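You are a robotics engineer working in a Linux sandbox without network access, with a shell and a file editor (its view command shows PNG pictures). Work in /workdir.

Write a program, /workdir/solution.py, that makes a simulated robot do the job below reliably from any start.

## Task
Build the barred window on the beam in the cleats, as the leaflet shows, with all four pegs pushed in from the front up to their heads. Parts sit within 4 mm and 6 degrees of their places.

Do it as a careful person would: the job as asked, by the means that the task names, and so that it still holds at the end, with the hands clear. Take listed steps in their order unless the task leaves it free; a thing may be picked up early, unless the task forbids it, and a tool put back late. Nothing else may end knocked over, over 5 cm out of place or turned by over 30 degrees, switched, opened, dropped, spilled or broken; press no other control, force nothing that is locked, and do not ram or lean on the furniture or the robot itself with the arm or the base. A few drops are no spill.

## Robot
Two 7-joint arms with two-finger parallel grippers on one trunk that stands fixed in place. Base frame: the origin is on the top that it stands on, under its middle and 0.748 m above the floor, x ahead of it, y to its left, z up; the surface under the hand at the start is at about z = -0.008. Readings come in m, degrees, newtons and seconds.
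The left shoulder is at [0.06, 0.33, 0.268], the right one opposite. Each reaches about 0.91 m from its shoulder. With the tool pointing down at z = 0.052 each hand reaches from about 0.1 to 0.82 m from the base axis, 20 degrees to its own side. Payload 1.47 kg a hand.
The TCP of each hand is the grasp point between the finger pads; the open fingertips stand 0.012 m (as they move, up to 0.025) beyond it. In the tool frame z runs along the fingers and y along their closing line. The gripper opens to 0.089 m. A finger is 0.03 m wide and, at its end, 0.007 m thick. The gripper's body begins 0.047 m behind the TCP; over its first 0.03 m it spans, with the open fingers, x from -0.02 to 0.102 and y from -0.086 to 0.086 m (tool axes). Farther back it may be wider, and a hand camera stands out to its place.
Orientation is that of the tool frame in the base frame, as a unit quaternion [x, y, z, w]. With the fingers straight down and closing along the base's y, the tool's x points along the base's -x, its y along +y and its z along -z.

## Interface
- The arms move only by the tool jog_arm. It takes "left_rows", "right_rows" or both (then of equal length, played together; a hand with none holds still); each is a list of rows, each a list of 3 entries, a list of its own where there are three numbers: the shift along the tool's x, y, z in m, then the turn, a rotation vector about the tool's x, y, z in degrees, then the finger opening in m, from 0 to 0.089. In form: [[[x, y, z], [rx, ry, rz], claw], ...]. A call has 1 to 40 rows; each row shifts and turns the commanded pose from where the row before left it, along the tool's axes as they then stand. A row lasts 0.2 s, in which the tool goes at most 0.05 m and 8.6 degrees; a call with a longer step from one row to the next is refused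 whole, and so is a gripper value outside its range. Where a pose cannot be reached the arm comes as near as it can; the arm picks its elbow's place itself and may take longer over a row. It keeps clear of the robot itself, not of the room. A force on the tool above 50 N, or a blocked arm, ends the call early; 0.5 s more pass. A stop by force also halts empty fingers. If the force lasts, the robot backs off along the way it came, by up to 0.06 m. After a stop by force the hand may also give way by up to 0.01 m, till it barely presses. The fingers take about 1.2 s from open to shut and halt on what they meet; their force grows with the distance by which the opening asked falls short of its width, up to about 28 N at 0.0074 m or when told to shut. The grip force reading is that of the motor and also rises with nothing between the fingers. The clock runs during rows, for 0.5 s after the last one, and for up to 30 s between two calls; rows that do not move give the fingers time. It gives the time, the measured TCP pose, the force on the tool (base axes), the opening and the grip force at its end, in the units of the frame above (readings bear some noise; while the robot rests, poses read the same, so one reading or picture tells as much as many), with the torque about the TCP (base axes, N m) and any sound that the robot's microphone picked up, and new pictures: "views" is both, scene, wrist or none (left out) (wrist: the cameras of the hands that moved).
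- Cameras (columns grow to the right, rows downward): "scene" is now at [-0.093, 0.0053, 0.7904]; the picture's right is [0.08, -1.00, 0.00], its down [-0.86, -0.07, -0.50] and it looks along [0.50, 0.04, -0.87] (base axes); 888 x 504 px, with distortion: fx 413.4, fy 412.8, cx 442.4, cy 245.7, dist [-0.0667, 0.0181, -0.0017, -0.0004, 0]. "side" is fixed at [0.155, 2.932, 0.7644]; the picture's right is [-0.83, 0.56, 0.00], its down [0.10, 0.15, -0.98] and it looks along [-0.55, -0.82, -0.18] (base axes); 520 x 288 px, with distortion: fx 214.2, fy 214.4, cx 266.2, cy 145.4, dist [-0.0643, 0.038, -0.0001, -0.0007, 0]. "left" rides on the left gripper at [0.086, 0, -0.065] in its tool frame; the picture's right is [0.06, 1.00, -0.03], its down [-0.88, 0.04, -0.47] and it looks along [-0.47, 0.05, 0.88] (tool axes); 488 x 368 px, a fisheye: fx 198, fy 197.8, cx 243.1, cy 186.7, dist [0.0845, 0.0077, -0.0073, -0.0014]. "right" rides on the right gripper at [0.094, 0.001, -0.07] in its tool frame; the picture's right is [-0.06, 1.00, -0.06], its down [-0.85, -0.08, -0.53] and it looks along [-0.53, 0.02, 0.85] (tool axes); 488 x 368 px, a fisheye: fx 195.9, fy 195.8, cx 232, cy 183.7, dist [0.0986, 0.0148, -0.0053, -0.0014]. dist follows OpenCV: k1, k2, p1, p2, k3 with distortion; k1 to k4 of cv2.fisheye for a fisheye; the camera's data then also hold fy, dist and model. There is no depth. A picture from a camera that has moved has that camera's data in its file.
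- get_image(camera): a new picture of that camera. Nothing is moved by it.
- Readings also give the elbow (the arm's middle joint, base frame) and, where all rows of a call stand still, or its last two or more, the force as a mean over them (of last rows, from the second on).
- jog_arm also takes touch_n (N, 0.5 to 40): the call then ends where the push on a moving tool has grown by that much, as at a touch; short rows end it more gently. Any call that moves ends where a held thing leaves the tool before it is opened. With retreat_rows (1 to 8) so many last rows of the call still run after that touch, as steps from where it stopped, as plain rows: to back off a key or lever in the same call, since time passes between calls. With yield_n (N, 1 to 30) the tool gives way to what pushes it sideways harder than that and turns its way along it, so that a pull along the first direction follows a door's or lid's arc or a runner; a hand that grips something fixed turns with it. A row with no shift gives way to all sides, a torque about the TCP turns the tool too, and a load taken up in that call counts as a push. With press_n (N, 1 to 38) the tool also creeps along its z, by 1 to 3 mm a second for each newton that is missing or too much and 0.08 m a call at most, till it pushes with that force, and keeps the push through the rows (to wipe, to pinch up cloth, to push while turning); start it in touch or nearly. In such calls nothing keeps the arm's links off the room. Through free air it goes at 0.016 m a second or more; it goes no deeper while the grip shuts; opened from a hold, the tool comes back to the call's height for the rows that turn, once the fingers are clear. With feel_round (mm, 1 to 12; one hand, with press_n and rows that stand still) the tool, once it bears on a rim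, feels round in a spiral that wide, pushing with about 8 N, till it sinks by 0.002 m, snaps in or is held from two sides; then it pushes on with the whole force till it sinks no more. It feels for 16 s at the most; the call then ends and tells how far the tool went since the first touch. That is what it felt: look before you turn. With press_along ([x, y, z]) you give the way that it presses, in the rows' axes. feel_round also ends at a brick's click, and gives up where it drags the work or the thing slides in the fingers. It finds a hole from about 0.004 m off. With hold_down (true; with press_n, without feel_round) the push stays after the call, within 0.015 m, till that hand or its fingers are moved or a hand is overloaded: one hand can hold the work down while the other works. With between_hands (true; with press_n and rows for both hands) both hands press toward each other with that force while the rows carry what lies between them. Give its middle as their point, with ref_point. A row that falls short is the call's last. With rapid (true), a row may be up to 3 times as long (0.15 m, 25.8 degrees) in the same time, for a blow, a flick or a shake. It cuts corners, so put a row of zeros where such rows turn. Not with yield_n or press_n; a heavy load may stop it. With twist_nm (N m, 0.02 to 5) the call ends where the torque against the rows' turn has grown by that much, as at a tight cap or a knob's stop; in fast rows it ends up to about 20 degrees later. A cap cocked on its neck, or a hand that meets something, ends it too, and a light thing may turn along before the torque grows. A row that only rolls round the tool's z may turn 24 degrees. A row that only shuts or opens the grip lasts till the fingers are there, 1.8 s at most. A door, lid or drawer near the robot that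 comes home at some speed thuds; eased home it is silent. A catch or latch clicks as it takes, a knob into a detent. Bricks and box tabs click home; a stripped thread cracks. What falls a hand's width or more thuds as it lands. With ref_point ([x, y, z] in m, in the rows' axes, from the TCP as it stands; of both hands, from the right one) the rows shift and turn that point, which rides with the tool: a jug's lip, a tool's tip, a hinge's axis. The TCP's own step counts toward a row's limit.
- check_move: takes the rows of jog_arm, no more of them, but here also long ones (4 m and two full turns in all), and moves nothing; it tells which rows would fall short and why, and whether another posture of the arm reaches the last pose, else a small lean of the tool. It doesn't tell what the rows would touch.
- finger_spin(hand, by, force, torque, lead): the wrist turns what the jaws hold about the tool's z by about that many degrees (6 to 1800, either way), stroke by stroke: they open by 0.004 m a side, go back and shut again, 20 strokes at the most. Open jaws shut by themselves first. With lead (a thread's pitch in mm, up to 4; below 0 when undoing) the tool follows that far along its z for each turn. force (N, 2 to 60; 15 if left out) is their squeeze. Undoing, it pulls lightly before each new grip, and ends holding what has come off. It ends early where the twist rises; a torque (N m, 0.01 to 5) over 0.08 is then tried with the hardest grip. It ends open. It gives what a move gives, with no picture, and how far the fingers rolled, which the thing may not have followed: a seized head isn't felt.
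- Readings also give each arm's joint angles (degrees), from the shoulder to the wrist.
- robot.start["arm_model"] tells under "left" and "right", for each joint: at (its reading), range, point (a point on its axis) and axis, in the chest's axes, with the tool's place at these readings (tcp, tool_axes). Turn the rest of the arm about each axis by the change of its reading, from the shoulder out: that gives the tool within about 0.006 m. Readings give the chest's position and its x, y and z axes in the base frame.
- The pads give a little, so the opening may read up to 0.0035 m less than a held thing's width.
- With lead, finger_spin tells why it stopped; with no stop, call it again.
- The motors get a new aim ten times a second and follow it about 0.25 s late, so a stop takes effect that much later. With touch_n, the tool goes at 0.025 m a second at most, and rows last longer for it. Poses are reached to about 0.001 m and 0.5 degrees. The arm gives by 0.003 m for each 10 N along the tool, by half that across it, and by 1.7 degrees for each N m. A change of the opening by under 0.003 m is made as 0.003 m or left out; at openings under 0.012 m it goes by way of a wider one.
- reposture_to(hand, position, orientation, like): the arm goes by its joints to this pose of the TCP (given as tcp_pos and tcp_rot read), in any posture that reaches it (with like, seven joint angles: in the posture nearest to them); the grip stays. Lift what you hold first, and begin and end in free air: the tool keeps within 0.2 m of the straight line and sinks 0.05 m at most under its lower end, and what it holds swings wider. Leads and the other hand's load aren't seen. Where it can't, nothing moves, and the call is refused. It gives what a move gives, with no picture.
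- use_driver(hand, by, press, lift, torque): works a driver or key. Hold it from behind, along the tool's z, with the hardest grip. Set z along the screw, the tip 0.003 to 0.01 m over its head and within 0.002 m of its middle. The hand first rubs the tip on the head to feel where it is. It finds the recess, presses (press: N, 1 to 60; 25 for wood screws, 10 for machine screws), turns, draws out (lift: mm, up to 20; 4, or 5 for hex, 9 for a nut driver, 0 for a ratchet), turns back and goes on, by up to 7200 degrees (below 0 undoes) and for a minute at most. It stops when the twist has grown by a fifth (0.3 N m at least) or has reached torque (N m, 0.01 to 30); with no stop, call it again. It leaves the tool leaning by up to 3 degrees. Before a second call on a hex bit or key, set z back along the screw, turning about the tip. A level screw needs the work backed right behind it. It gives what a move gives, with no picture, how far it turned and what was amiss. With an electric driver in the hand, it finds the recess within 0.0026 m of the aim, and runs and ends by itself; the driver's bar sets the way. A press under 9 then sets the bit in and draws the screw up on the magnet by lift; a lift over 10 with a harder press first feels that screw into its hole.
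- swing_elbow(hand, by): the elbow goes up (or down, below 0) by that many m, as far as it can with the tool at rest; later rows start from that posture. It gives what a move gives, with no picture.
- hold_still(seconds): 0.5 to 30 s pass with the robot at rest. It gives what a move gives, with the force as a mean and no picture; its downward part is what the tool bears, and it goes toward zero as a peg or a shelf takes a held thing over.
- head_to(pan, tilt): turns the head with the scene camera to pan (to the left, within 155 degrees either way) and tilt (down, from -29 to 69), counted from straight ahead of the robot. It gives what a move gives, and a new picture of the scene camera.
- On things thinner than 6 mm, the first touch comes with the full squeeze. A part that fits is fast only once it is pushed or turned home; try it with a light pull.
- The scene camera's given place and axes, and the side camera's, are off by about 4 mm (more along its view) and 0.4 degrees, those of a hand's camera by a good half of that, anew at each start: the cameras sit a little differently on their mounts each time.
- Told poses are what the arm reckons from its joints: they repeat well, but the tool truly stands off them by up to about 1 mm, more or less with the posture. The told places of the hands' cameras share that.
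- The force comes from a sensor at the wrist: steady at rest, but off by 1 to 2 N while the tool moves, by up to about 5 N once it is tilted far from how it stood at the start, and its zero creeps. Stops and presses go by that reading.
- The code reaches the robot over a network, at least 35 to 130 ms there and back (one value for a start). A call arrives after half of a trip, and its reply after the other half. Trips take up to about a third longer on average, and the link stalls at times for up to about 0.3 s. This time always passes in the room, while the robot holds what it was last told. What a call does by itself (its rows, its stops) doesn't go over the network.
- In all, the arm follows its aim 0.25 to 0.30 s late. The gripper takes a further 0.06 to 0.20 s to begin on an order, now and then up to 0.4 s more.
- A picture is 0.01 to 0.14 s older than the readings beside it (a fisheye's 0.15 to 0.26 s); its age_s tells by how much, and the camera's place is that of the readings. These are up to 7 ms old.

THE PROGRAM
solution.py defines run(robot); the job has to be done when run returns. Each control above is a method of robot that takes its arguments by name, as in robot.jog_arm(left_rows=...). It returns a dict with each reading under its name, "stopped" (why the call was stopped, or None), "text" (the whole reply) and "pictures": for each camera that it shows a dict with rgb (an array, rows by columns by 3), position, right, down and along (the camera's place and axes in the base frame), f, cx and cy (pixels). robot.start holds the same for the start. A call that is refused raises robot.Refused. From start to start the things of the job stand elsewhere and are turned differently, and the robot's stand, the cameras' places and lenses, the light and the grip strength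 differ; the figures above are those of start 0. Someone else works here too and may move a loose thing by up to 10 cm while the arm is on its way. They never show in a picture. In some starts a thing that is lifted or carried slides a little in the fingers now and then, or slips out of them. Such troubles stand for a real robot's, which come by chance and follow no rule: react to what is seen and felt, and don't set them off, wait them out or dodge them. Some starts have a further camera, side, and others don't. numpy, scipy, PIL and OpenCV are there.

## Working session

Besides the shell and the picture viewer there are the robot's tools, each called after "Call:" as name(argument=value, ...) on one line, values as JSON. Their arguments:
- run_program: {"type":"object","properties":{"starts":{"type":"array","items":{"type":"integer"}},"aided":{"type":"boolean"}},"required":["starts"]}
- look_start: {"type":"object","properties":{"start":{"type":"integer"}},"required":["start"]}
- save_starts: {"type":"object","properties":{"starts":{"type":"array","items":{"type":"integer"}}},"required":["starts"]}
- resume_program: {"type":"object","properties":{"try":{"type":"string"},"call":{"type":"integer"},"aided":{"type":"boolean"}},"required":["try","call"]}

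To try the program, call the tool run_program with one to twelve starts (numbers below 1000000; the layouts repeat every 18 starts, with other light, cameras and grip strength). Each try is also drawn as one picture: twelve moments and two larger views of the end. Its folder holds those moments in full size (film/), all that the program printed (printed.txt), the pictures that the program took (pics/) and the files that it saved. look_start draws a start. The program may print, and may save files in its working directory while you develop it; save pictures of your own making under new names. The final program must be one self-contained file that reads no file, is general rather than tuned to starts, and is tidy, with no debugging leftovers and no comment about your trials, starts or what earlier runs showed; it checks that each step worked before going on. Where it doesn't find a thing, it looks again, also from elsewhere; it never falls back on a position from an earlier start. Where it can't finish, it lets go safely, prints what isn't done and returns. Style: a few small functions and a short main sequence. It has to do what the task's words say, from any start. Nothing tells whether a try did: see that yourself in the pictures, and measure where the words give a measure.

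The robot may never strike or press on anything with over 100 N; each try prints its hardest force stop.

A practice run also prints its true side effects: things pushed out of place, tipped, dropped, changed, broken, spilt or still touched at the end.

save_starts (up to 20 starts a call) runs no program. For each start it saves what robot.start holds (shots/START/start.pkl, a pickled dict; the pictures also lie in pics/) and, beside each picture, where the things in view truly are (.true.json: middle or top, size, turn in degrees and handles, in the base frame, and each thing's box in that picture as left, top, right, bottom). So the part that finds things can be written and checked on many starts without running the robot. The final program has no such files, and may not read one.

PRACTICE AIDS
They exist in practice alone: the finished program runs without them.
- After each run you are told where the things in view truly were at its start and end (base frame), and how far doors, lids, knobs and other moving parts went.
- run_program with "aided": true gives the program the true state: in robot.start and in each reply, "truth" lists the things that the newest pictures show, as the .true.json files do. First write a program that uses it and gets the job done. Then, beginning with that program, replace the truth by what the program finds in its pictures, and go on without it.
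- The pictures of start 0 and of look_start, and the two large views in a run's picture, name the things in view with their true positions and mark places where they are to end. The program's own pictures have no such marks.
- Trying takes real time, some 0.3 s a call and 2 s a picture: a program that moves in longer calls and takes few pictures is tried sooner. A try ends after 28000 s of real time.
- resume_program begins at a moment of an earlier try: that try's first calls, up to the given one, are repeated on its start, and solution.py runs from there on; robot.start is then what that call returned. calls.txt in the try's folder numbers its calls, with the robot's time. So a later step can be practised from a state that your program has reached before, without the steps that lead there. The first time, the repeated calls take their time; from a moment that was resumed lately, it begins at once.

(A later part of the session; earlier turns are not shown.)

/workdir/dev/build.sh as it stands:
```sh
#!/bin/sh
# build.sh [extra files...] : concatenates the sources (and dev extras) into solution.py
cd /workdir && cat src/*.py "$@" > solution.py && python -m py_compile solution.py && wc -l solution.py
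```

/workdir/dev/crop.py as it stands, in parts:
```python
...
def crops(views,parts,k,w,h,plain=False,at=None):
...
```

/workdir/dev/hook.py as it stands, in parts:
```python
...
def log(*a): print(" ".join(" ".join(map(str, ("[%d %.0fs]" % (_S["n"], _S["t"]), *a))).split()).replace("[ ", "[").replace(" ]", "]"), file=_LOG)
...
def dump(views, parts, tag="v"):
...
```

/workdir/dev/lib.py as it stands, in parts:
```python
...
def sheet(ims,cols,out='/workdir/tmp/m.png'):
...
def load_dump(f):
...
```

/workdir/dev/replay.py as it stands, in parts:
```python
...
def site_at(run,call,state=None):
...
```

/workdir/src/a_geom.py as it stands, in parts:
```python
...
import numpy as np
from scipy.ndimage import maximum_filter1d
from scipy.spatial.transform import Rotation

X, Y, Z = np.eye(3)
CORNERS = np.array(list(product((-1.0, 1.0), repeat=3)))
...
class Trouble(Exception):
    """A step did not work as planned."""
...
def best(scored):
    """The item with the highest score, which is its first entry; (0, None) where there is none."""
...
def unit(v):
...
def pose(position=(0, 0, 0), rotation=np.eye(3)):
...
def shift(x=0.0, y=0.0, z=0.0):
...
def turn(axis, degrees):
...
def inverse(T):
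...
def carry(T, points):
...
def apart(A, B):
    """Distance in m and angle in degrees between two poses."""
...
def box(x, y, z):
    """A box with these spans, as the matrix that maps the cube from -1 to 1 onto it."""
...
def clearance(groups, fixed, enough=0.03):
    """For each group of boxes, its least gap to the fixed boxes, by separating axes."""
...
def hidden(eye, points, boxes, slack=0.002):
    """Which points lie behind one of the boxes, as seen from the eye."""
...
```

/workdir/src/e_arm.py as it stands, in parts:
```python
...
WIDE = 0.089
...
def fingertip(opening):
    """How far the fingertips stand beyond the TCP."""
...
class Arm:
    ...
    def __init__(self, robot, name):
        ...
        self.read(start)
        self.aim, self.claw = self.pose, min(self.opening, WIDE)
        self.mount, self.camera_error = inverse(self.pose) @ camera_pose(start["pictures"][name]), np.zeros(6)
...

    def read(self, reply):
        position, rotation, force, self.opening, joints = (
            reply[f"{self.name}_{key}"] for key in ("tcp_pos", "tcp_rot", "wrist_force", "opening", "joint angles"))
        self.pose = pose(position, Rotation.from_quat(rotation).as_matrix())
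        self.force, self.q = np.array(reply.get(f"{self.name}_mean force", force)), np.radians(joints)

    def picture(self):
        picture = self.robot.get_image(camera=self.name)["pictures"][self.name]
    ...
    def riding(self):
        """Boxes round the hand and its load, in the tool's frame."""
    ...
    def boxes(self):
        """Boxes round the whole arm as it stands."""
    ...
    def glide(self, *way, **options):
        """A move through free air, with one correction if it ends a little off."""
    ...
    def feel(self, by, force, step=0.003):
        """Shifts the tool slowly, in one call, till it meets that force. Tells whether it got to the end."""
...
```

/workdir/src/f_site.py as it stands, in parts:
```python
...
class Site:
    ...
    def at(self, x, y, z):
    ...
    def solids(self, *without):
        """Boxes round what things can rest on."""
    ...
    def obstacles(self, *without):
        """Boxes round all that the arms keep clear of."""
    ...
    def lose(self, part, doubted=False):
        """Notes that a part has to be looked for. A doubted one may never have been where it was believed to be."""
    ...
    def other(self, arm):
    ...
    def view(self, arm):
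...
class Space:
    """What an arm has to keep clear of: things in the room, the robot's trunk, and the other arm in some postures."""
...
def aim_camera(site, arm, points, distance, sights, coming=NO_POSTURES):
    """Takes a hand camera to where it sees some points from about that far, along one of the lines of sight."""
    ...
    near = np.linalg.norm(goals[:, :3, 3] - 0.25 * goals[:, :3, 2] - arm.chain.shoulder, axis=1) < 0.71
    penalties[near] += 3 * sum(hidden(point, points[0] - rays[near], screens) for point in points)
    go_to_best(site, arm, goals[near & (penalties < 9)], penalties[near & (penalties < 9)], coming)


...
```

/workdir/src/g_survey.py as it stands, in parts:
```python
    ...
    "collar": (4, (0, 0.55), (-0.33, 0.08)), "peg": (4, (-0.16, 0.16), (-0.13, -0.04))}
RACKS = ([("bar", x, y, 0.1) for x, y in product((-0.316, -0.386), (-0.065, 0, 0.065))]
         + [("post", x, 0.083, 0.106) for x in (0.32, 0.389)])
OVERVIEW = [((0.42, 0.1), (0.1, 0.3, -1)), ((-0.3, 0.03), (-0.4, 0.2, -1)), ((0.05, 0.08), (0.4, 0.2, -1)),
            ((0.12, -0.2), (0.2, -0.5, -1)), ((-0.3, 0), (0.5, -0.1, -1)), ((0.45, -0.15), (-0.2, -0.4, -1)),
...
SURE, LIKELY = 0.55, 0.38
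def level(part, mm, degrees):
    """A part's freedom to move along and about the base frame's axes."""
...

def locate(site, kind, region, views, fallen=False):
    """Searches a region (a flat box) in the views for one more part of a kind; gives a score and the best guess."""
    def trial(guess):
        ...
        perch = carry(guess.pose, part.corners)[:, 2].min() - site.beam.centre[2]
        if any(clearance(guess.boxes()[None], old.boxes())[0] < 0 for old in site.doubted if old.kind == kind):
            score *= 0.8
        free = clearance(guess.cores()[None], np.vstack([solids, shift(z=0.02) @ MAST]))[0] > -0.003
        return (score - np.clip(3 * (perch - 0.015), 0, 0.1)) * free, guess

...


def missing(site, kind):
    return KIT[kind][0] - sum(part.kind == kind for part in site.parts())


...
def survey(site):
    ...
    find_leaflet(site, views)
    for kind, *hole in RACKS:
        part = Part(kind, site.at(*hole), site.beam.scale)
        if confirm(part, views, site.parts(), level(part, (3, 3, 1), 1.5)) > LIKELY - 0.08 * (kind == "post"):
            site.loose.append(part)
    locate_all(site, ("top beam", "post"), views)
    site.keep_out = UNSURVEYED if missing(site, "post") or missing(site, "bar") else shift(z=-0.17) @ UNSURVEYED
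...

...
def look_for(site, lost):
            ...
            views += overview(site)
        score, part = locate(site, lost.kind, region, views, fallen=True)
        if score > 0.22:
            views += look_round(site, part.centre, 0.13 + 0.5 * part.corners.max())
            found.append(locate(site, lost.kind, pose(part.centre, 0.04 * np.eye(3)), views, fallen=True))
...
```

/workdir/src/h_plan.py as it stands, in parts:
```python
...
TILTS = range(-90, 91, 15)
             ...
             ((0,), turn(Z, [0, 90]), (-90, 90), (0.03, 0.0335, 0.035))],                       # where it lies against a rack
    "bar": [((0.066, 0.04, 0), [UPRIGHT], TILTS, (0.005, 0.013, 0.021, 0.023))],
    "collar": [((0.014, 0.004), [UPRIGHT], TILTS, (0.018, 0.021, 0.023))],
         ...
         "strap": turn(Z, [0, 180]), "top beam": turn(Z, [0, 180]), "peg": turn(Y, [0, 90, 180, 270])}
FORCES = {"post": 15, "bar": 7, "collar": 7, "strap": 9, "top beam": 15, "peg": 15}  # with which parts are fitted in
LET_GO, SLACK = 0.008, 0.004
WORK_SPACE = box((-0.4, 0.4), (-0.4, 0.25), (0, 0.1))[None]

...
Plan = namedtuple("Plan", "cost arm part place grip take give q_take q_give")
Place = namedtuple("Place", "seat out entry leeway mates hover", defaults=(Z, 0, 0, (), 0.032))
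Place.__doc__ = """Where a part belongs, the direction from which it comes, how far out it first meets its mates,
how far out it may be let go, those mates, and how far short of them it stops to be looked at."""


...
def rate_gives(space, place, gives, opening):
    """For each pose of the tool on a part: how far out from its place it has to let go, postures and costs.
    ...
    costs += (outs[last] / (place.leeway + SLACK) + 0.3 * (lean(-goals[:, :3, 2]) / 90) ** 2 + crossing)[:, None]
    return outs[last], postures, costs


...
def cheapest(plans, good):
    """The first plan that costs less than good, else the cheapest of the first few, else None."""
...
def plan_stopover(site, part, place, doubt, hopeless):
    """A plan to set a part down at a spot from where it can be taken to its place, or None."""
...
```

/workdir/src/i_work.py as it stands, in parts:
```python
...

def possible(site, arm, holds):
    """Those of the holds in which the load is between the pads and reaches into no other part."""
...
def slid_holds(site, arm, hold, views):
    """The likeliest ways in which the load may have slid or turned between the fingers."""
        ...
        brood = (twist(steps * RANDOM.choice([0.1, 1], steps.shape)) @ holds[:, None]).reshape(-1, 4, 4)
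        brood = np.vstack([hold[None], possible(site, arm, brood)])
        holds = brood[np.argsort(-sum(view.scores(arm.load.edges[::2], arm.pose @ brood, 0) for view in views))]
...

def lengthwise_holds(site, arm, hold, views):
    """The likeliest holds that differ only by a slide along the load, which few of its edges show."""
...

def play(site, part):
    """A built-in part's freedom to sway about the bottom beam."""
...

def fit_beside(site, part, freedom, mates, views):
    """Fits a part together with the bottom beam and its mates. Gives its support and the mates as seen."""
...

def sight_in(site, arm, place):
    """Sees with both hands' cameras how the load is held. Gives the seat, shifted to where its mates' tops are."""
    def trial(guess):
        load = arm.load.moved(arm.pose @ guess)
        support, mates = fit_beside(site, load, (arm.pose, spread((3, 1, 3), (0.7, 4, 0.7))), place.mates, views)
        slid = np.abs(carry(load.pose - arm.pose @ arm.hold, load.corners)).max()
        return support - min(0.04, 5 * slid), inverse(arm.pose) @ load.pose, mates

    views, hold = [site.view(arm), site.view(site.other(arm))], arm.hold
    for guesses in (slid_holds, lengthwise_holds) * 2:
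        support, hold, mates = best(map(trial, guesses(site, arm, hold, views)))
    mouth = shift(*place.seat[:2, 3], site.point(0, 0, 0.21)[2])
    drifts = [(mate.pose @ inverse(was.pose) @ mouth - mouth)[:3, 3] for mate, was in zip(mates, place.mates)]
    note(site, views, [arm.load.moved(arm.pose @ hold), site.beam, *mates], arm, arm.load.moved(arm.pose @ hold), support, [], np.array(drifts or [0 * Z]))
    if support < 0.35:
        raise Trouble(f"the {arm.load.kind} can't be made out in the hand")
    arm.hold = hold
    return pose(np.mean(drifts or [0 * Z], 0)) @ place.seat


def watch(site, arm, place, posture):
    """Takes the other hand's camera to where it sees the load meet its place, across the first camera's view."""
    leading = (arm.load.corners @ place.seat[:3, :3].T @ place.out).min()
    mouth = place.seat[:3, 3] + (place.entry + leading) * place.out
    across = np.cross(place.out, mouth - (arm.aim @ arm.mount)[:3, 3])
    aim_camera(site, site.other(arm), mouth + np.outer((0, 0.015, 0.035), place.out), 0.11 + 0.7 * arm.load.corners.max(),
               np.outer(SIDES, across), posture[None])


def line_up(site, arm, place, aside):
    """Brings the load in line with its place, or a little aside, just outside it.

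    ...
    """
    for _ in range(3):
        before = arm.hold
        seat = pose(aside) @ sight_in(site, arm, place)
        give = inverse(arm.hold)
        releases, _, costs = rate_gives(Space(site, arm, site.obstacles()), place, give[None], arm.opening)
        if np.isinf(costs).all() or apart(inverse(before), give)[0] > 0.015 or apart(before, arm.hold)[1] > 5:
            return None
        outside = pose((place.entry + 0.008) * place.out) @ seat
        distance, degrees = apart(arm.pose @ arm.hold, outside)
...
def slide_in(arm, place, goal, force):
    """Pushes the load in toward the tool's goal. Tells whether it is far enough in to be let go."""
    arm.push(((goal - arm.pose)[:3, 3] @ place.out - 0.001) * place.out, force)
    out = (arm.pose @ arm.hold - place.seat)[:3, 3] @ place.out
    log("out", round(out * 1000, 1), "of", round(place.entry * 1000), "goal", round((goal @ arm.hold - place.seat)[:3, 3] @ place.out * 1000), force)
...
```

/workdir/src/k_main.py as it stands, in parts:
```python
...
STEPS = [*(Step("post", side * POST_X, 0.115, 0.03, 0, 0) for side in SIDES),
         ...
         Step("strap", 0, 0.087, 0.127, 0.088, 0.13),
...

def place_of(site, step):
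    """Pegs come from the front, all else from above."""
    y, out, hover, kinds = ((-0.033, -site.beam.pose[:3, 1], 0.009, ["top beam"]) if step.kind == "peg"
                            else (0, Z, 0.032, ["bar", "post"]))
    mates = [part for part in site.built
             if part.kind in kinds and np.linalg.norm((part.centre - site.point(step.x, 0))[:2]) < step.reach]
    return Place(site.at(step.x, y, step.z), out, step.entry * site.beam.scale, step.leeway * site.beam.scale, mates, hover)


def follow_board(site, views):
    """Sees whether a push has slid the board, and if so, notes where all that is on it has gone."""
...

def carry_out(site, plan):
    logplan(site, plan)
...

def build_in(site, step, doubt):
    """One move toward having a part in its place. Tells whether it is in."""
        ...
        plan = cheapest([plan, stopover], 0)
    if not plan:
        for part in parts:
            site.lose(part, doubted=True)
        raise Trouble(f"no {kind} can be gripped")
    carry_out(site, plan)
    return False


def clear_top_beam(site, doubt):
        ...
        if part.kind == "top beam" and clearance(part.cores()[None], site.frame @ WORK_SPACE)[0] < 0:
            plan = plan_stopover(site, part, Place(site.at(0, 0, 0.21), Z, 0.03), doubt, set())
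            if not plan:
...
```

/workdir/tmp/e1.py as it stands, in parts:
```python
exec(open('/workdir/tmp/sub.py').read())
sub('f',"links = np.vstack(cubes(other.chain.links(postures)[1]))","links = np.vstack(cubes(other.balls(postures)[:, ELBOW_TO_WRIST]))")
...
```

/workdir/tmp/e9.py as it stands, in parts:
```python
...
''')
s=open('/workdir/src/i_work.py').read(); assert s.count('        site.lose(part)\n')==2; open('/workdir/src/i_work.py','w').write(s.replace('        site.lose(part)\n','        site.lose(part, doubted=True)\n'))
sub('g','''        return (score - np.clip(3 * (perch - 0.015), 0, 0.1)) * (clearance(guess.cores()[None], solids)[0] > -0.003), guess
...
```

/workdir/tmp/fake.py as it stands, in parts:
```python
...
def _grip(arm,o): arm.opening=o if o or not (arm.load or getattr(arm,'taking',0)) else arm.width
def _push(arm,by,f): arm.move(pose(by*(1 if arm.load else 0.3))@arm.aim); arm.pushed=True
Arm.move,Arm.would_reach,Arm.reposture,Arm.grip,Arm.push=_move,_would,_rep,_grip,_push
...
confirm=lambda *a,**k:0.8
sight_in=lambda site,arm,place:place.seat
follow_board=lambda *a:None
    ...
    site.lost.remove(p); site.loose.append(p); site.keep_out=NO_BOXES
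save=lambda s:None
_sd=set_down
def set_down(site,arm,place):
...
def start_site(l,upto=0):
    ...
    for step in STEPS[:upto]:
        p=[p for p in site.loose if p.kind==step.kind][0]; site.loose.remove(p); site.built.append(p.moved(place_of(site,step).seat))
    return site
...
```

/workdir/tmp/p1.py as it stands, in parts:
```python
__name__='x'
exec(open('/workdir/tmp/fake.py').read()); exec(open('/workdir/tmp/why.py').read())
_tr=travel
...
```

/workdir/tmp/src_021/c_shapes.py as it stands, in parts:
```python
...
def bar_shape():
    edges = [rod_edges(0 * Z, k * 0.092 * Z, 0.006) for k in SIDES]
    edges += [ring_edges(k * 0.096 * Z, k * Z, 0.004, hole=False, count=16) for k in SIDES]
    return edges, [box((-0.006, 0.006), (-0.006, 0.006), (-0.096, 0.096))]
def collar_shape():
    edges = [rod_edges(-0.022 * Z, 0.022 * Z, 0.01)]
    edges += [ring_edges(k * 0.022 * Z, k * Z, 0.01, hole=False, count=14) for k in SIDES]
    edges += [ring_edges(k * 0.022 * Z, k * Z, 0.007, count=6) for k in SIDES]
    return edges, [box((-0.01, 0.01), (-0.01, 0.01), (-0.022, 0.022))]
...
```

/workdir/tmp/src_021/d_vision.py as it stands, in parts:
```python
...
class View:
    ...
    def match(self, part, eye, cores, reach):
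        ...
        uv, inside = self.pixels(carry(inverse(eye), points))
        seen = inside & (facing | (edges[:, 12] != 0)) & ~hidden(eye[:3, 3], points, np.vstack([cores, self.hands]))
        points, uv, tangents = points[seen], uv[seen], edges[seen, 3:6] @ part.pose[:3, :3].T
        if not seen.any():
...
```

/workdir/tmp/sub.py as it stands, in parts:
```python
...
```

View /workdir/tmp/m.png

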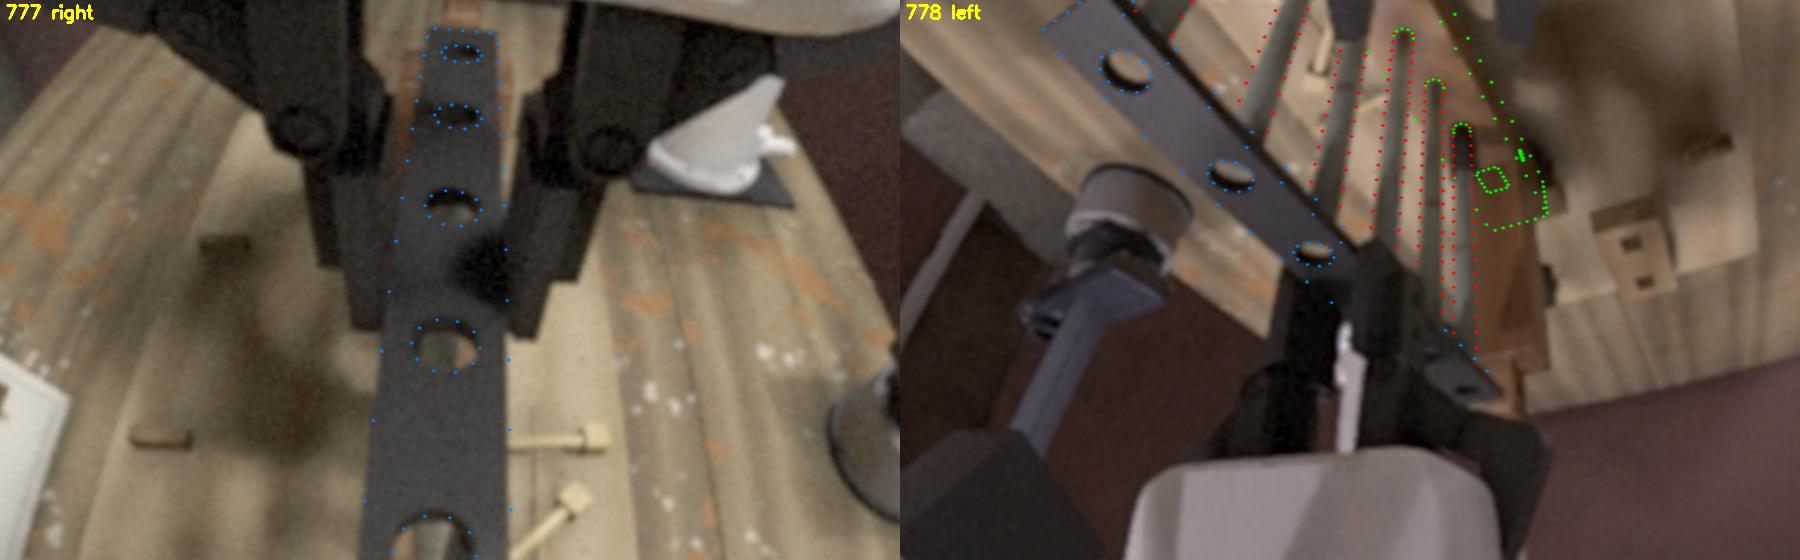

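```bash
cd /workdir && cat dev/replay.py | head -30; cat > tmp/e2.py <<'EOF'
exec(open('/workdir/tmp/sub.py').read())
sub('c',"ring_edges(k * 0.096 * Z, k * Z, 0.004, hole=False, count=16)","ring_edges(k * 0.096 * Z, k * Z, 0.0043, hole=False, count=16)")
sub('c',"rod_edges(-0.022 * Z, 0.022 * Z, 0.01)","rod_edges(-0.022 * Z, 0.022 * Z, 0.0097)")
sub('c',"ring_edges(k * 0.022 * Z, k * Z, 0.01, hole=False, count=14)","ring_edges(k * 0.0218 * Z, k * Z, 0.0096, hole=False, count=14)")
sub('c',"ring_edges(k * 0.022 * Z, k * Z, 0.007, count=6)","ring_edges(k * 0.0218 * Z, k * Z, 0.0064, count=6)")
EOF
python tmp/e2.py; cat > tmp/s1.py <<'EOF'
# sequences of sightings, replayed
exec(open('/workdir/dev/replay.py').read())
def seqs(run):
    out=[];pushed=False
    for l in open('/workdir/runs/%s/log.txt'%run):
        if '] PLAN' in l: out.append([]); pushed=False
        if '] out ' in l: pushed=True
        m=re.match(r'\[(\d+) .*?\] sight',l)
        if m: out[-1].append((int(m.group(1)),pushed)); pushed=False
    return [s for s in out if s]
def setup(site,run,n,hold):
    views,parts,allp,tools=load_dump('/workdir/runs/%s/v_%04d.pkl'%(run,n))
    site.beam,site.loose,site.built=allp[0],[],allp[1:]
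    for a in site.arms: a.pose=tools[a.name][0]; a.load=None
    arm=[a for a in site.arms if tools[a.name][1] is not None][0]; arm.hold=tools[arm.name][1] if hold is None else hold; arm.load=parts[0]
    arm.opening=np.ptp(carry(arm.hold@arm.load.solids[0],CORNERS)[:,1]) if arm.load.kind not in('bar','collar') else .012
    site.view=lambda a:[v for v in views if v.arm.name==a.name][0]
    return arm,views
def tip(arm,h):
    c=arm.load.corners; ax=np.ptp(c,axis=0).argmax(); e=np.eye(3)[ax]
    return carry(h,np.array([c[:,ax].min()*e,c[:,ax].max()*e]))
if __name__=='__main__':
  R=[]
  for run in sys.argv[2:]:
    site=site_at(run,int(sorted(glob.glob('/workdir/runs/%s/state_*'%run))[0][-8:-4]))
    for s in seqs(run):
        hold=None
        for k,(n,pushed) in enumerate(s[:5]):
            arm,views=setup(site,run,n,hold); h0=arm.hold
            cores=np.vstack([p.cores() for p in [arm.load.moved(arm.pose@h0)]+site.parts()])
            N=5+sum(len(v.match(arm.load.moved(arm.pose@h0),v.eye,cores,1.5)[0]) for v in views)
            def trial(g,reach=FAR,sp=spread((3,1,3),(.7,4,.7))):
                load=arm.load.moved(arm.pose@g); b=site.beam.moved(site.beam.pose)
                s=fit([(load,arm.pose,sp),(b,*play(site,b))],views,site.parts(site.beam),reach,sway=2.5,evidence=N)[0]
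                return s,inverse(arm.pose)@load.pose
            s0,a=trial(h0,NEAR,spread((1.5,.7,1.5),(.5,2,.5))); h=h0
            for gs in (slid_holds,lengthwise_holds)*2: s1,h=best(map(trial,gs(site,arm,h,views)))
            d=lambda x:np.linalg.norm(tip(arm,x)-tip(arm,h0),axis=1).max()*1000
            dz=((arm.pose@h-arm.pose@h0)[2,3])*1000; dd=np.linalg.norm(tip(arm,h)-tip(arm,a),axis=1).max()*1000
            hold=h if s1>s0+0.1 else a
            R.append((run,n,k,pushed,arm.load.kind,N,s0,d(a),s1,d(h),dz,dd))
  pickle.dump(R,open(sys.argv[1],'wb'))
EOF
export OMP_NUM_THREADS=1; (python tmp/s1.py tmp/sa.pkl 027_start49 027_start55 021_start36 021_start37 021_start38 021_start39 021_start46 & python tmp/s1.py tmp/sb.pkl 021_start40 021_start41 021_start42 021_start43 021_start44 021_start45 021_start47; wait); cat > tmp/s2.py <<'EOF'
import pickle,numpy as np
R=pickle.load(open('tmp/sa.pkl','rb'))+pickle.load(open('tmp/sb.pkl','rb')); print(len(R))
for r in R:
    if r[11]>2.5: print(r[0][-2:],r[1],'k%d'%r[2],'P'*r[3],r[4],'N%d'%r[5],'same %.2f (%.0f) best %.2f (%.0f) dz %.0f'%r[6:11])
EOF
python tmp/s2.py
```

```text
# site_at(run, call): rebuilds the Site of a run at a call (state file + joint readings from the log)
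exec(open('/workdir/dev/lib.py').read())
import re
def site_at(run,call,state=None):
    d=glob.glob('/workdir/runs/%s*'%run)[0]; s=int(d.split('start')[1])
    fs=[f for f in sorted(glob.glob(d+'/state_*.pkl')) if int(f[-8:-4])<=call]
    st=pickle.load(open(state or fs[-1],'rb'))
    start=pickle.load(open('/workdir/shots/%d/start.pkl'%(s if os.path.exists('/workdir/shots/%d'%s) else s%18),'rb')); start['arm_model']=st['model']
    site=Site(types.SimpleNamespace(start=start)); mk=lambda l:[Part(k,np.array(p),s) for k,p,s in l]
    site.beam,site.loose,site.built,site.keep_out=mk(st['beam'])[0],mk(st['loose']),mk(st['built']),NO_BOXES; site.leaflet=np.array(st['leaflet'])
    for a,e,m in zip(site.arms,st['err'],st['mount']):
        a.camera_error,a.mount=np.array(e),np.array(m)
        for l in open(d+'/log.txt'):
            m=re.match(r'\[(\d+) \d+s\] (?:jog|rep) %s .* w ([\d.]+) q \[([^\]]*)\]'%a.name,l)
            if m and int(m[1])<=call: a.opening=float(m[2])/1000; a.q=np.radians(list(map(float,m[3].split())))
        a.pose=a.aim=a.chain.forward(a.q[None])[0][0]
    return site
321
49 211 k0  bar N88 same 0.70 (2) best 0.68 (2) dz -2
49 342 k0  bar N65 same 0.54 (1) best 0.67 (33) dz -33
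49 357 k1  bar N77 same 0.55 (1) best 0.64 (47) dz 47
49 366 k2  bar N93 same 0.55 (3) best 0.63 (47) dz 47
49 369 k3  bar N80 same 0.70 (1) best 0.76 (46) dz 46
49 448 k0  bar N73 same 0.58 (2) best 0.79 (7) dz -6
49 451 k1  bar N64 same 0.58 (3) best 0.72 (4) dz 3
49 471 k2 P bar N88 same 0.74 (2) best 0.73 (4) dz -3
49 833 k2 P strap N187 same 0.20 (2) best 0.72 (39) dz 2
55 144 k0  post N105 same 0.19 (3) best 0.84 (61) dz -1
55 317 k0  bar N85 same 0.45 (1) best 0.76 (32) dz -32
55 334 k2  bar N76 same 0.66 (2) best 0.82 (16) dz 15
55 450 k1  bar N72 same 0.64 (1) best 0.64 (4) dz -3
55 491 k0  bar N63 same 0.70 (1) best 0.70 (5) dz 0
55 579 k0  bar N74 same 0.68 (2) best 0.68 (7) dz -4
55 594 k2  bar N85 same 0.34 (3) best 0.74 (10) dz 7
36 435 k1  bar N75 same 0.73 (1) best 0.75 (9) dz -9
36 622 k0  bar N67 same 0.51 (2) best 0.62 (137) dz 2
36 636 k1  bar N57 same 0.59 (1) best 0.65 (28) dz 17
36 653 k3  bar N76 same 0.57 (1) best 0.57 (11) dz 10
36 664 k4  bar N75 same 0.69 (2) best 0.75 (9) dz -8
36 738 k2  bar N68 same 0.59 (3) best 0.59 (131) dz 34
36 747 k3  bar N85 same 0.76 (5) best 0.81 (6) dz 3
38 264 k1  bar N71 same 0.67 (1) best 0.70 (7) dz -1
38 540 k4 P bar N69 same 0.38 (4) best 0.62 (95) dz 6
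38 604 k3  bar N79 same 0.60 (1) best 0.59 (3) dz 2
39 418 k1  bar N75 same 0.77 (1) best 0.77 (2) dz -2
40 224 k0  bar N70 same 0.73 (1) best 0.81 (3) dz 0
40 227 k1  bar N82 same 0.66 (0) best 0.82 (4) dz 0
40 302 k0  bar N93 same 0.70 (2) best 0.69 (32) dz -32
40 437 k0  bar N71 same 0.68 (1) best 0.69 (18) dz -18
40 653 k1  collar N59 same 0.68 (0) best 0.55 (3) dz 1
41 259 k1  bar N74 same 0.76 (1) best 0.80 (4) dz -3
41 480 k0  bar N69 same 0.69 (1) best 0.73 (21) dz -21
41 538 k4 P bar N76 same 0.49 (1) best 0.72 (6) dz 1
41 778 k1  collar N56 same 0.60 (1) best 0.70 (2) dz -0
41 789 k2  collar N69 same 0.60 (1) best 0.61 (3) dz -1
41 801 k3  collar N61 same 0.66 (1) best 0.74 (3) dz -1
41 804 k4  collar N68 same 0.64 (0) best 0.67 (4) dz -1
43 138 k1  post N107 same 0.76 (1) best 0.76 (3) dz -1
43 410 k0  bar N89 same 0.59 (2) best 0.81 (25) dz -25
43 553 k1  bar N75 same 0.65 (2) best 0.69 (6) dz -1
43 754 k0  bar N86 same 0.71 (1) best 0.74 (32) dz -32
43 791 k2 P bar N75 same 0.60 (5) best 0.72 (22) dz -21
43 822 k0  bar N92 same 0.53 (2) best 0.65 (28) dz -27
43 825 k1  bar N78 same 0.67 (1) best 0.76 (39) dz 39
44 183 k1  post N95 same 0.78 (1) best 0.71 (3) dz 0
45 463 k1  bar N75 same 0.71 (2) best 0.73 (7) dz -7
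45 569 k1  bar N81 same 0.74 (1) best 0.74 (6) dz -6
45 1033 k0  peg N88 same 0.48 (2) best 0.63 (3) dz 0
45 1134 k0  peg N98 same 0.50 (2) best 0.65 (5) dz 4
```

```bash
cd /workdir && cp -r src tmp/src_027 && cat > tmp/e3.py <<'EOF'
exec(open('/workdir/tmp/sub.py').read())
redef('e','read','''
    def read(self, reply):
        position, rotation, force, self.torque, self.opening, joints = (np.array(reply[f"{self.name}_{key}"]) for key in (
            "tcp_pos", "tcp_rot", "wrist_force", "wrist_torque", "opening", "joint angles"))
        self.pose = pose(position, Rotation.from_quat(rotation).as_matrix())
        self.force, self.q = np.array(reply.get(f"{self.name}_mean force", force)), np.radians(joints)
''')
sub('e',"self.pose, min(self.opening, WIDE)","self.pose, float(min(self.opening, WIDE))")
redef('e','push','''
    def push(self, by, force, torque=np.inf):
        """Shifts the tool as far as that force, or that torque about the closing line, takes it, then eases off.

        From the first touch it goes step by step and gives way to what pushes it sideways. Where it sticks, it
        gropes round lightly in a growing circle till it sinks or is held from the side, and at last wriggles.
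        """
        way, end, free_force, free_torque = unit(by), self.pose[:3, 3] + by, self.force, self.torque
        circle = carry(turn(way, 75.0 * np.arange(22)), unit(np.cross(way, X + Z))[None])[:, 0]
        spiral = np.diff(circle * np.maximum(0, np.arange(22)[:, None] - 3) ** 0.5 * 0.0014, axis=0, prepend=0)
        self.feel(by, 3, 0.002)
        least, stuck = np.inf, 0
        while stuck < 20 and (to_go := (end - self.pose[:3, 3]) @ way) > 0.001:
            felt, twisting = self.force - free_force, abs((self.torque - free_torque) @ self.pose[:3, 1])
            sideways = felt - felt @ way * way
            held = stuck > 3 and np.linalg.norm(sideways) > 4
            least, stuck = (to_go, 0) if to_go < least - 0.001 else (least, max(stuck + 1, 16 * held))
            groping = 3 < stuck < 16
            spare = min((2.5 if groping else force) + felt @ way, 25 * (torque - twisting))
            aside = (spiral[stuck] if groping else
                     0.001 * sideways / max(np.linalg.norm(sideways), 2.5) + 0.0015 * circle[stuck] * (stuck > 16))
            if not self.feel(np.clip(0.0004 * spare, -0.003, min(to_go + 0.001, 0.003)) * way + aside, 40, 0.005):
                break
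        self.feel((self.pose - self.aim)[:3, 3], 40, 0.005)
''')
# views
sub('f',"""    penalties[near] += 3 * sum(hidden(point, points[0] - rays[near], screens) for point in points)
""","""    for point, local in zip(points, np.swapaxes(carry(inverse(goals[near]), points), 0, 1)):
        penalties[near] += 2.5 * (hidden(point, points[0] - rays[near], screens) | hidden(arm.mount[:3, 3], local, arm.riding()))
""")
sub('h','''Place = namedtuple("Place", "seat out entry leeway mates hover", defaults=(Z, 0, 0, (), 0.032))
Place.__doc__ = """Where a part belongs, the direction from which it comes, how far out it first meets its mates,
how far out it may be let go, those mates, and how far short of them it stops to be looked at."""
''','''Place = namedtuple("Place", "seat out entry leeway mates hover mouth", defaults=(Z, 0, 0, (), 0.032, None))
Place.__doc__ = """Where a part belongs, the direction from which it comes, how far out it first meets its mates, how
far out it may be let go, those mates, how far short of them it stops to be looked at, and the point where it meets them."""
''')
sub('h','''    return outs[last], postures, costs
''','''    for aside in (-0.01, 0.01) if place.entry else ():
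        eyes, point = (way[-1] @ space.arm.mount)[:, :3, 3], place.mouth + 0.012 * place.out + aside * place.seat[:3, 1]
        costs += 0.2 * hidden(point, eyes, space.things)[:, None]
    return outs[last], postures, costs
''')
sub('h','''"bar": [((0.066, 0.04, 0), [UPRIGHT], TILTS, (0.005, 0.013, 0.021, 0.023))],''','''"bar": [((0.066, 0.04, 0), [UPRIGHT], TILTS, (0.005, 0.013, 0.021, 0.023)),
            ((0.02, 0.08, 0.092), [UPRIGHT], (-90, -60, 60, 90), (0.021, 0.023))],              # where it is hemmed in''')
sub('h','''FORCES = {"post": 15, "bar": 7, "collar": 7, "strap": 9, "top beam": 15, "peg": 15}  # with which parts are fitted in
''','''FORCES = {"post": 15, "bar": 7, "collar": 7, "strap": 9, "top beam": 15, "peg": 15}  # with which parts are fitted in
STRAP_TORQUE = 0.18  # beyond this, a strap tilts in the fingers and jams
''')
# sighting
redef('i','possible','''
def unslid(arm, holds):
    """The holds; those of a bar without any slide along it, which pictures hardly show."""
    slides = ((inverse(holds) - inverse(arm.hold)) @ shift(z=0.01))[..., 2:3, 3]
    return holds @ pose(slides * Z * (arm.load.kind == "bar"))


def possible(site, arm, holds):
    """Those of the holds in which the load is between the pads and reaches into no other part."""
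    pads = shift(z=fingertip(arm.opening)) @ box((-0.014, 0.014), (-0.001, 0.001), (-0.04, 0))[None]
    loads = holds[:, None] @ arm.load.solids
    return holds[(clearance(loads, pads, 0.001) < 0) & (clearance(arm.pose @ loads, site.solids(), 0.0) > -0.004)]
''')
sub('i',"possible(site, arm, brood)])","possible(site, arm, unslid(arm, brood))])")
s=open('src/i_work.py').read(); a=s.index('def lengthwise_holds'); b=s.index('def play'); open('src/i_work.py','w').write(s[:a]+s[b:])
sub('a',"from scipy.ndimage import maximum_filter1d\n","")
redef('i','fit_beside','''
def fit_beside(site, part, freedom, mates, views, evidence=0):
    """Fits a part together with the bottom beam and its mates. Gives its support and the mates as seen."""
    seen = [mate.moved(mate.pose) for mate in (site.beam, *mates)]
    free = [(part, *freedom)] + [(mate, *play(site, mate)) for mate in seen]
    return fit(free, views, site.parts(part, site.beam, *mates), FAR, sway=2.5, evidence=evidence)[0], seen[1:]
''')
redef('i','sight_in','''
def sight_in(site, arm, place):
    """Sees with both hands' cameras how the load is held. Gives the seat, shifted to where its mates' tops are."""
    def trial(guess):
        load, freedom = arm.load.moved(arm.pose @ guess), (arm.pose, spread((3, 1, 3), (0.7, 4, 0.7)))
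        support, mates = fit_beside(site, load, freedom, place.mates, views, evidence)
        slid = np.abs(carry(load.pose - expected.pose, load.corners)).max()
        return support - min(0.1, 8 * slid), inverse(arm.pose) @ load.pose, mates

    views, hold, expected = [site.view(arm), site.view(site.other(arm))], arm.hold, arm.load.moved(arm.pose @ arm.hold)
    evidence = sum(len(view.match(expected, view.eye, expected.cores(), 1)[0]) for view in views)
    for _ in range(2):
        support, hold, mates = best(map(trial, slid_holds(site, arm, hold, views)))
    mouth = shift(*place.seat[:2, 3], site.point(0, 0, 0.21)[2])
    drifts = [(mate.pose @ inverse(was.pose) @ mouth - mouth)[:3, 3] for mate, was in zip(mates, place.mates)]
    note(site, views, [arm.load.moved(arm.pose @ hold), site.beam, *mates], arm, arm.load.moved(arm.pose @ hold), support, [], np.array(drifts or [0 * Z]))
    if support < 0.28:
        raise Trouble(f"the {arm.load.kind} can't be made out in the hand")
    arm.hold = unslid(arm, hold)
    return pose(np.mean(drifts or [0 * Z], 0)) @ place.seat


def feel_length(arm, place):
    """Finds how far a bar has slid along itself, by touching the beam beside its hole with it."""
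    on_beam = place.seat @ shift(y=np.copysign(0.016, -place.seat[:3, 1] @ arm.pose[:3, 2]), z=place.entry)
    arm.glide(shift(z=place.hover) @ on_beam @ inverse(arm.hold), rest=1)
    if not arm.feel(-(place.hover + 0.03) * Z, 4, 0.002):
        log("length", round(1000 * (inverse(arm.pose @ arm.hold) @ on_beam)[2, 3], 1))
        arm.hold = arm.hold @ shift(z=(inverse(arm.pose @ arm.hold) @ on_beam)[2, 3])
    arm.glide(shift(z=0.008) @ arm.aim)
''')
redef('i','watch','''
def watch(site, arm, place, posture):
    """Takes the other hand's camera to where it sees the load meet its place, across the first camera's view."""
    length = np.ptp(arm.load.corners @ place.seat[:3, :3].T @ place.out)
    points = place.mouth + np.outer((0.01, 0, place.hover, place.hover + 0.3 * length), place.out)
    across = unit(np.cross(place.out, place.mouth - (arm.aim @ arm.mount)[:3, 3]))
    aim_camera(site, site.other(arm), points, 0.11 + 0.7 * arm.load.corners.max(), np.outer(SIDES, across) - 0.3 * Z,
               posture[None])
''')
sub('i','''    for _ in range(3):
        before = arm.hold
        seat = pose(aside) @ sight_in(site, arm, place)
        give = inverse(arm.hold)
        releases, _, costs = rate_gives(Space(site, arm, site.obstacles()), place, give[None], arm.opening)
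        if np.isinf(costs).all() or apart(inverse(before), give)[0] > 0.015 or apart(before, arm.hold)[1] > 5:
            return None
''','''    for look in range(3):
        before = arm.hold
        seat = pose(aside) @ sight_in(site, arm, place)
        if np.any(np.greater(apart(inverse(before), inverse(arm.hold)), (0.015, 5))):
            return None
        if arm.load.kind == "bar" and not look:
            feel_length(arm, place)
        give = inverse(arm.hold)
        releases, _, costs = rate_gives(Space(site, arm, site.obstacles()), place, give[None], arm.opening)
        if np.isinf(costs).all():
            return None
''')
sub('i','''    arm.push(((goal - arm.pose)[:3, 3] @ place.out - 0.001) * place.out, force)
''','''    arm.push(((goal - arm.pose)[:3, 3] @ place.out - 0.001) * place.out, force,
             STRAP_TORQUE if arm.load.kind == "strap" else np.inf)
''')
redef('k','place_of','''
def place_of(site, step):
    """Pegs come from the front, all else from above."""
    y, out, kinds = (-0.033, -site.beam.pose[:3, 1], ["top beam"]) if step.kind == "peg" else (0, Z, ["bar", "post"])
    mates = [part for part in site.built
             if part.kind in kinds and np.linalg.norm((part.centre - site.point(step.x, 0))[:2]) < step.reach]
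    part, entry = Part(step.kind, site.at(step.x, y, step.z), site.beam.scale), step.entry * site.beam.scale
    mouth = part.centre + (entry + ((carry(part.pose, part.corners) - part.centre) @ out).min()) * out
    return Place(part.pose, out, entry, step.leeway * part.scale, mates, {"peg": 0.009, "bar": 0.042}.get(part.kind, 0.032), mouth)
''')
sub('k','''def carry_out(site, plan):''','''def plan_clearing(site, part, doubt):
    """A plan to move a part that is in the way to where it can be fetched in its turn, or None."""
    step = next(step for step in STEPS[::-1] if step.kind == part.kind)
    return plan_stopover(site, part, place_of(site, step), doubt, set())


def carry_out(site, plan):''')
sub('k',"plan_stopover(site, part, Place(site.at(0, 0, 0.21), Z, 0.03), doubt, set())","plan_clearing(site, part, doubt)")
sub('k','''    if not plan:
        for part in parts:
            site.lose(part, doubted=True)
        raise Trouble(f"no {kind} can be gripped")
    carry_out(site, plan)
    return False
''','''    if not plan:
        free_up(site, parts, doubt)
        raise Trouble(f"no {kind} can be gripped")
    carry_out(site, plan)
    return False
''')
sub('k','''def build_in(site, step, doubt):''','''def free_up(site, parts, doubt):
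    """Takes away a loose part that hems in one of these, which then have to be looked for again."""
    neighbours = [other for other, part in product(site.loose, parts)
                  if other not in parts and clearance(other.boxes()[None], part.boxes())[0] < 0.015]
    plan = cheapest((plan_clearing(site, other, doubt) for other in neighbours), np.inf)
    if plan:
        carry_out(site, plan)
    for part in parts:
        site.lose(part, doubted=not plan)


def build_in(site, step, doubt):''')
# racks
sub('g','''def missing(site, kind):''','''def in_racks(site, kind, views):
    """The parts of a kind, other than the known ones, that the views show in their rack."""
    parts = [Part(kind, site.at(*hole), site.beam.scale) for hole in RACKS.get(kind, ())]
    return [part for part in parts if min(np.linalg.norm(part.centre - other.centre) for other in site.parts()) > 0.02
            and confirm(part, views, site.parts(), level(part, (3, 3, 1), 1.5)) > LIKELY - 0.08 * (kind == "post")]


def missing(site, kind):''')
sub('g','''RACKS = ([("bar", x, y, 0.1) for x, y in product((-0.316, -0.386), (-0.065, 0, 0.065))]
         + [("post", x, 0.083, 0.106) for x in (0.32, 0.389)])
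''','''RACKS = {"bar": list(product((-0.316, -0.386), (-0.065, 0, 0.065), [0.1])), "post": [(x, 0.083, 0.106) for x in (0.32, 0.389)]}
''')
sub('g','''    for kind, *hole in RACKS:
        part = Part(kind, site.at(*hole), site.beam.scale)
        if confirm(part, views, site.parts(), level(part, (3, 3, 1), 1.5)) > LIKELY - 0.08 * (kind == "post"):
            site.loose.append(part)
''','''    for kind in RACKS:
        site.loose += in_racks(site, kind, views)
''')
sub('g','''        score, part = locate(site, lost.kind, region, views, fallen=True)
        if score > 0.22:
''','''        found += [(1, part) for part in in_racks(site, lost.kind, views) if not doubted(site, part)]
        score, part = locate(site, lost.kind, region, views, fallen=True)
        if score > 0.22 and best(found)[0] < 1:
''')
sub('g','''        if any(clearance(guess.boxes()[None], old.boxes())[0] < 0 for old in site.doubted if old.kind == kind):
            score *= 0.8
''','''        score *= 0.85 ** min(doubted(site, guess), 2)
''')
sub('g','''def locate(site, kind, region, views, fallen=False):''','''def doubted(site, part):
    """How often a part of this kind was believed to be there and could not be taken."""
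    return sum(clearance(part.boxes()[None], old.boxes())[0] < 0 for old in site.doubted if old.kind == part.kind)


def locate(site, kind, region, views, fallen=False):''')
sub('g',"if not doubted(site, part)]","if doubted(site, part) < 2]")
sub('/workdir/tmp/fake.py',"save=lambda s:None","save=lambda s:None\nfeel_length=lambda *a:None")
EOF
python tmp/e3.py && dev/build.sh dev/hook.py && export OMP_NUM_THREADS=1 && cat > tmp/s3.py <<'EOF'
__name__='x'
exec(open('/workdir/tmp/s1.py').read())
def note(site, views, parts, arm, load, trials, supports, drift): global SUP; SUP=trials
for run in sys.argv[1:]:
    site=site_at(run,int(sorted(glob.glob('/workdir/runs/%s/state_*'%run))[0][-8:-4]))
    for s in seqs(run):
        hold=None
        for k,(n,pushed) in enumerate(s[:5]):
            arm,views=setup(site,run,n,hold); h0=arm.hold
            with suppress(Trouble): sight_in(site,arm,Place(site.beam.pose))
            hold=arm.hold; d=np.linalg.norm(tip(arm,hold)-tip(arm,h0),axis=1).max()*1000
            if d>(3 if k else 6) or SUP<.45: print(run[-2:],n,'k%d'%k,'P'*pushed,arm.load.kind,'%.2f (%.0f)'%(SUP,d),end='; ')
EOF
(python tmp/fake.py 1 > tmp/fa.txt 2>&1 & python tmp/s3.py 027_start49 027_start55 021_start36 021_start38 021_start41 021_start43 021_start45; wait; echo; cat tmp/fa.txt)
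```

```text
1845 solution.py
49 303 k2 P bar 0.74 (3); 49 342 k0  bar 0.38 (1); 49 357 k1  bar 0.53 (3); 49 366 k2  bar 0.55 (3); 49 451 k1  bar 0.62 (3); 49 833 k2 P strap 0.62 (39); 55 144 k0  post 0.75 (61); 55 325 k1  bar 0.50 (3); 55 334 k2  bar 0.61 (4); 55 349 k4  bar 0.44 (1); 55 582 k1  bar 0.39 (17); 55 594 k2  bar 0.43 (6); 55 606 k3  bar 0.38 (13); 36 636 k1  bar 0.52 (4); 36 653 k3  bar 0.50 (9); 36 664 k4  bar 0.58 (151); 36 738 k2  bar 0.61 (8); 36 747 k3  bar 0.73 (10); 36 824 k2 P bar 0.71 (3); 38 264 k1  bar 0.57 (7); 38 267 k2  bar 0.50 (4); 38 281 k3  bar 0.74 (12); 38 540 k4 P bar 0.60 (5); 41 509 k2 P bar 0.70 (4); 41 538 k4 P bar 0.68 (6); 43 553 k1  bar 0.63 (5); 43 563 k2  bar 0.77 (6); 43 791 k2 P bar 0.58 (6); 
Traceback (most recent call last):
  File "/workdir/tmp/fake.py", line 64, in <module>
    persist(site,build_in,step)
    ~~~~~~~^^^^^^^^^^^^^^^^^^^^
  File "SRC", line 1741, in persist
  File "SRC", line 1701, in build_in
  File "SRC", line 1670, in carry_out
  File "SRC", line 1552, in put_in
  File "SRC", line 1531, in slide_in
TypeError: _push() takes 3 positional arguments but 4 were given
```

```bash
cd /workdir && sed -i 's/def _push(arm,by,f):/def _push(arm,by,f,t=0):/' tmp/fake.py && export OMP_NUM_THREADS=1 && cat > tmp/s4.py <<'EOF'
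__name__='x'
exec(open('/workdir/dev/crop.py').read()); exec(open('/workdir/tmp/s1.py').read())
ims=[]
for run,N in eval(sys.argv[1]):
    site=site_at(run,int(sorted(glob.glob('/workdir/runs/%s/state_*'%run))[0][-8:-4]))
    s=[s for s in seqs(run) if N in [n for n,_ in s]][0]; hold=None
    for n,_ in s:
        arm,views=setup(site,run,n,hold)
        with suppress(Trouble): sight_in(site,arm,Place(site.beam.pose))
        hold=arm.hold
        if n==N: ims+=crops(views,[arm.load.moved(arm.pose@hold)],2,300,480,at=carry(arm.pose@hold,-.03*Z[None])[0]); break
sheet(ims,6)
EOF
(python tmp/fake.py 1 > tmp/fa.txt 2>&1 & python tmp/s4.py "[('027_start55',579),('027_start55',582),('021_start36',664),('021_start38',264),('021_start38',281),('021_start43',553)]"; wait; cat tmp/fa.txt)
```

```text
1 n=19: | 0po R2.2(30,60) rx | 2ba R1.5(0,0)stop L0.4(0,0) NOWAY right | 15pe L10.4(26,25,g2.2)stop L5.1(52,52,g1.3)xxxxxxx | 16pe R4.4(52,52,g1.3) rxx | 17pe R3.4(14,0) 120s
```

View /workdir/tmp/m.png

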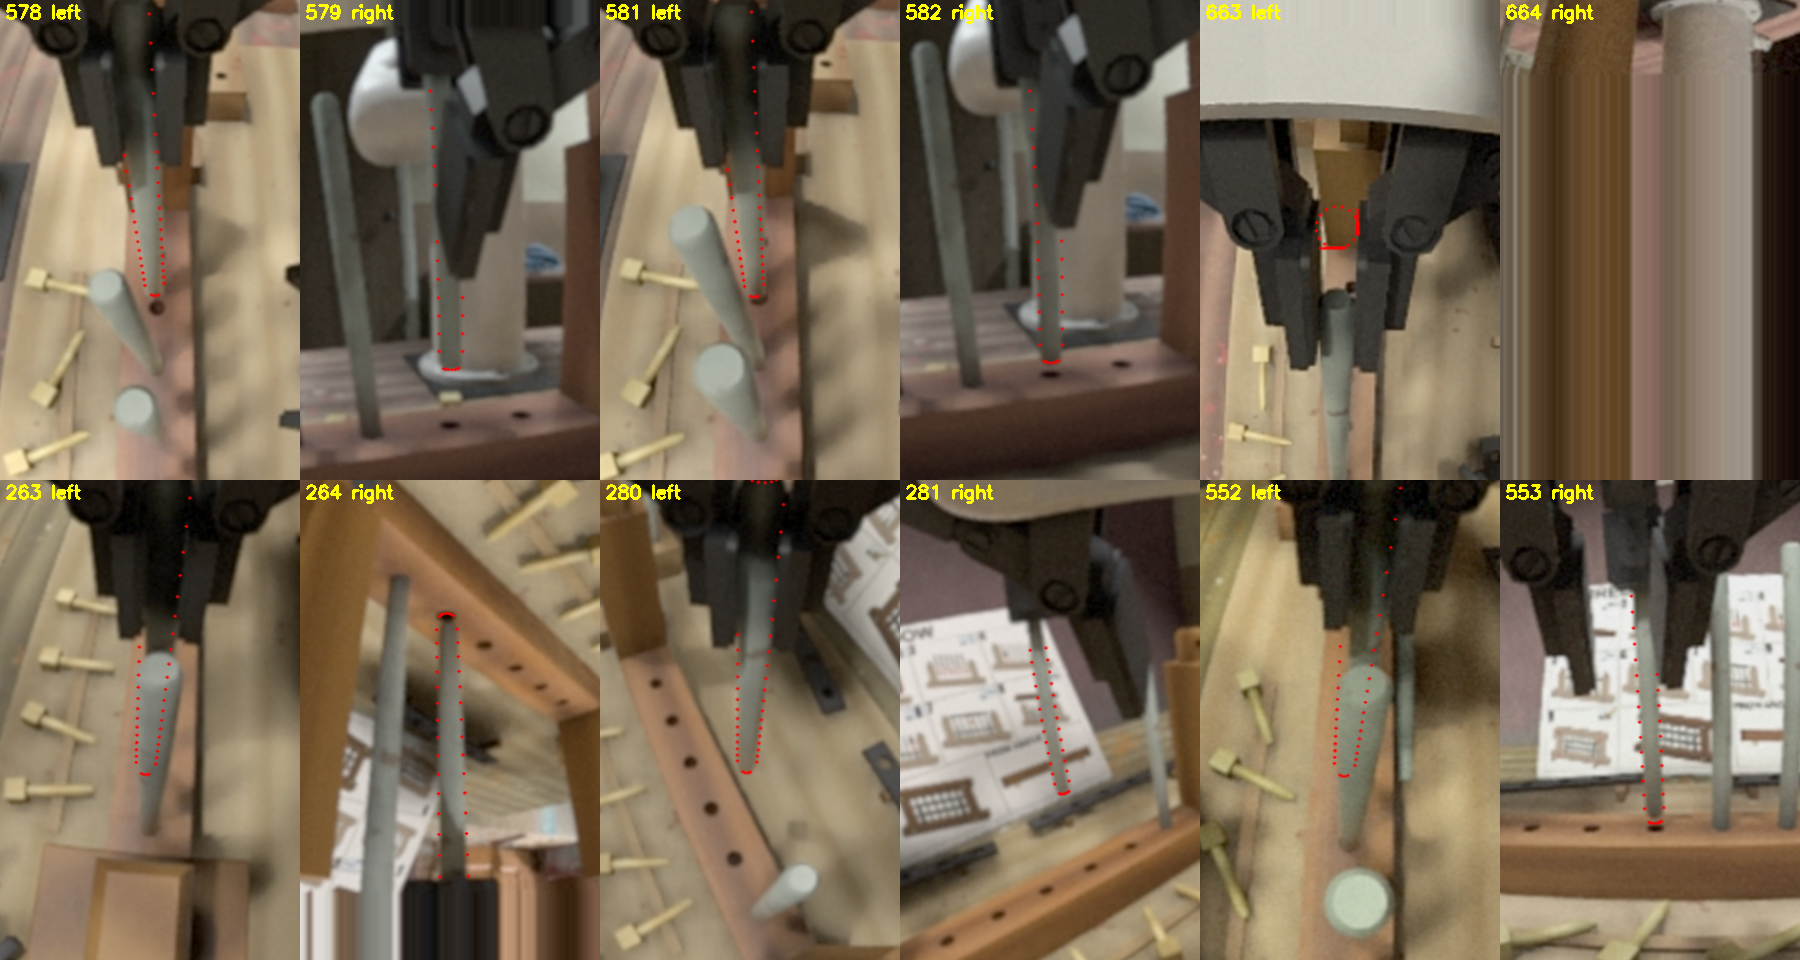

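```bash
cd /workdir && python - <<'EOF'
exec(open('/workdir/tmp/sub.py').read())
sub('d','''        seen = inside & (facing | (edges[:, 12] != 0)) & ~hidden(eye[:3, 3], points, np.vstack([cores, self.hands]))
''','''        seen = (inside & (facing | (edges[:, 12] != 0)) & (np.abs((edges[:, 3:6] * sight).sum(1)) < 0.97)
                & ~hidden(eye[:3, 3], points, np.vstack([cores, self.hands])))
''')
EOF
dev/build.sh dev/hook.py
```

```text
1846 solution.py
```

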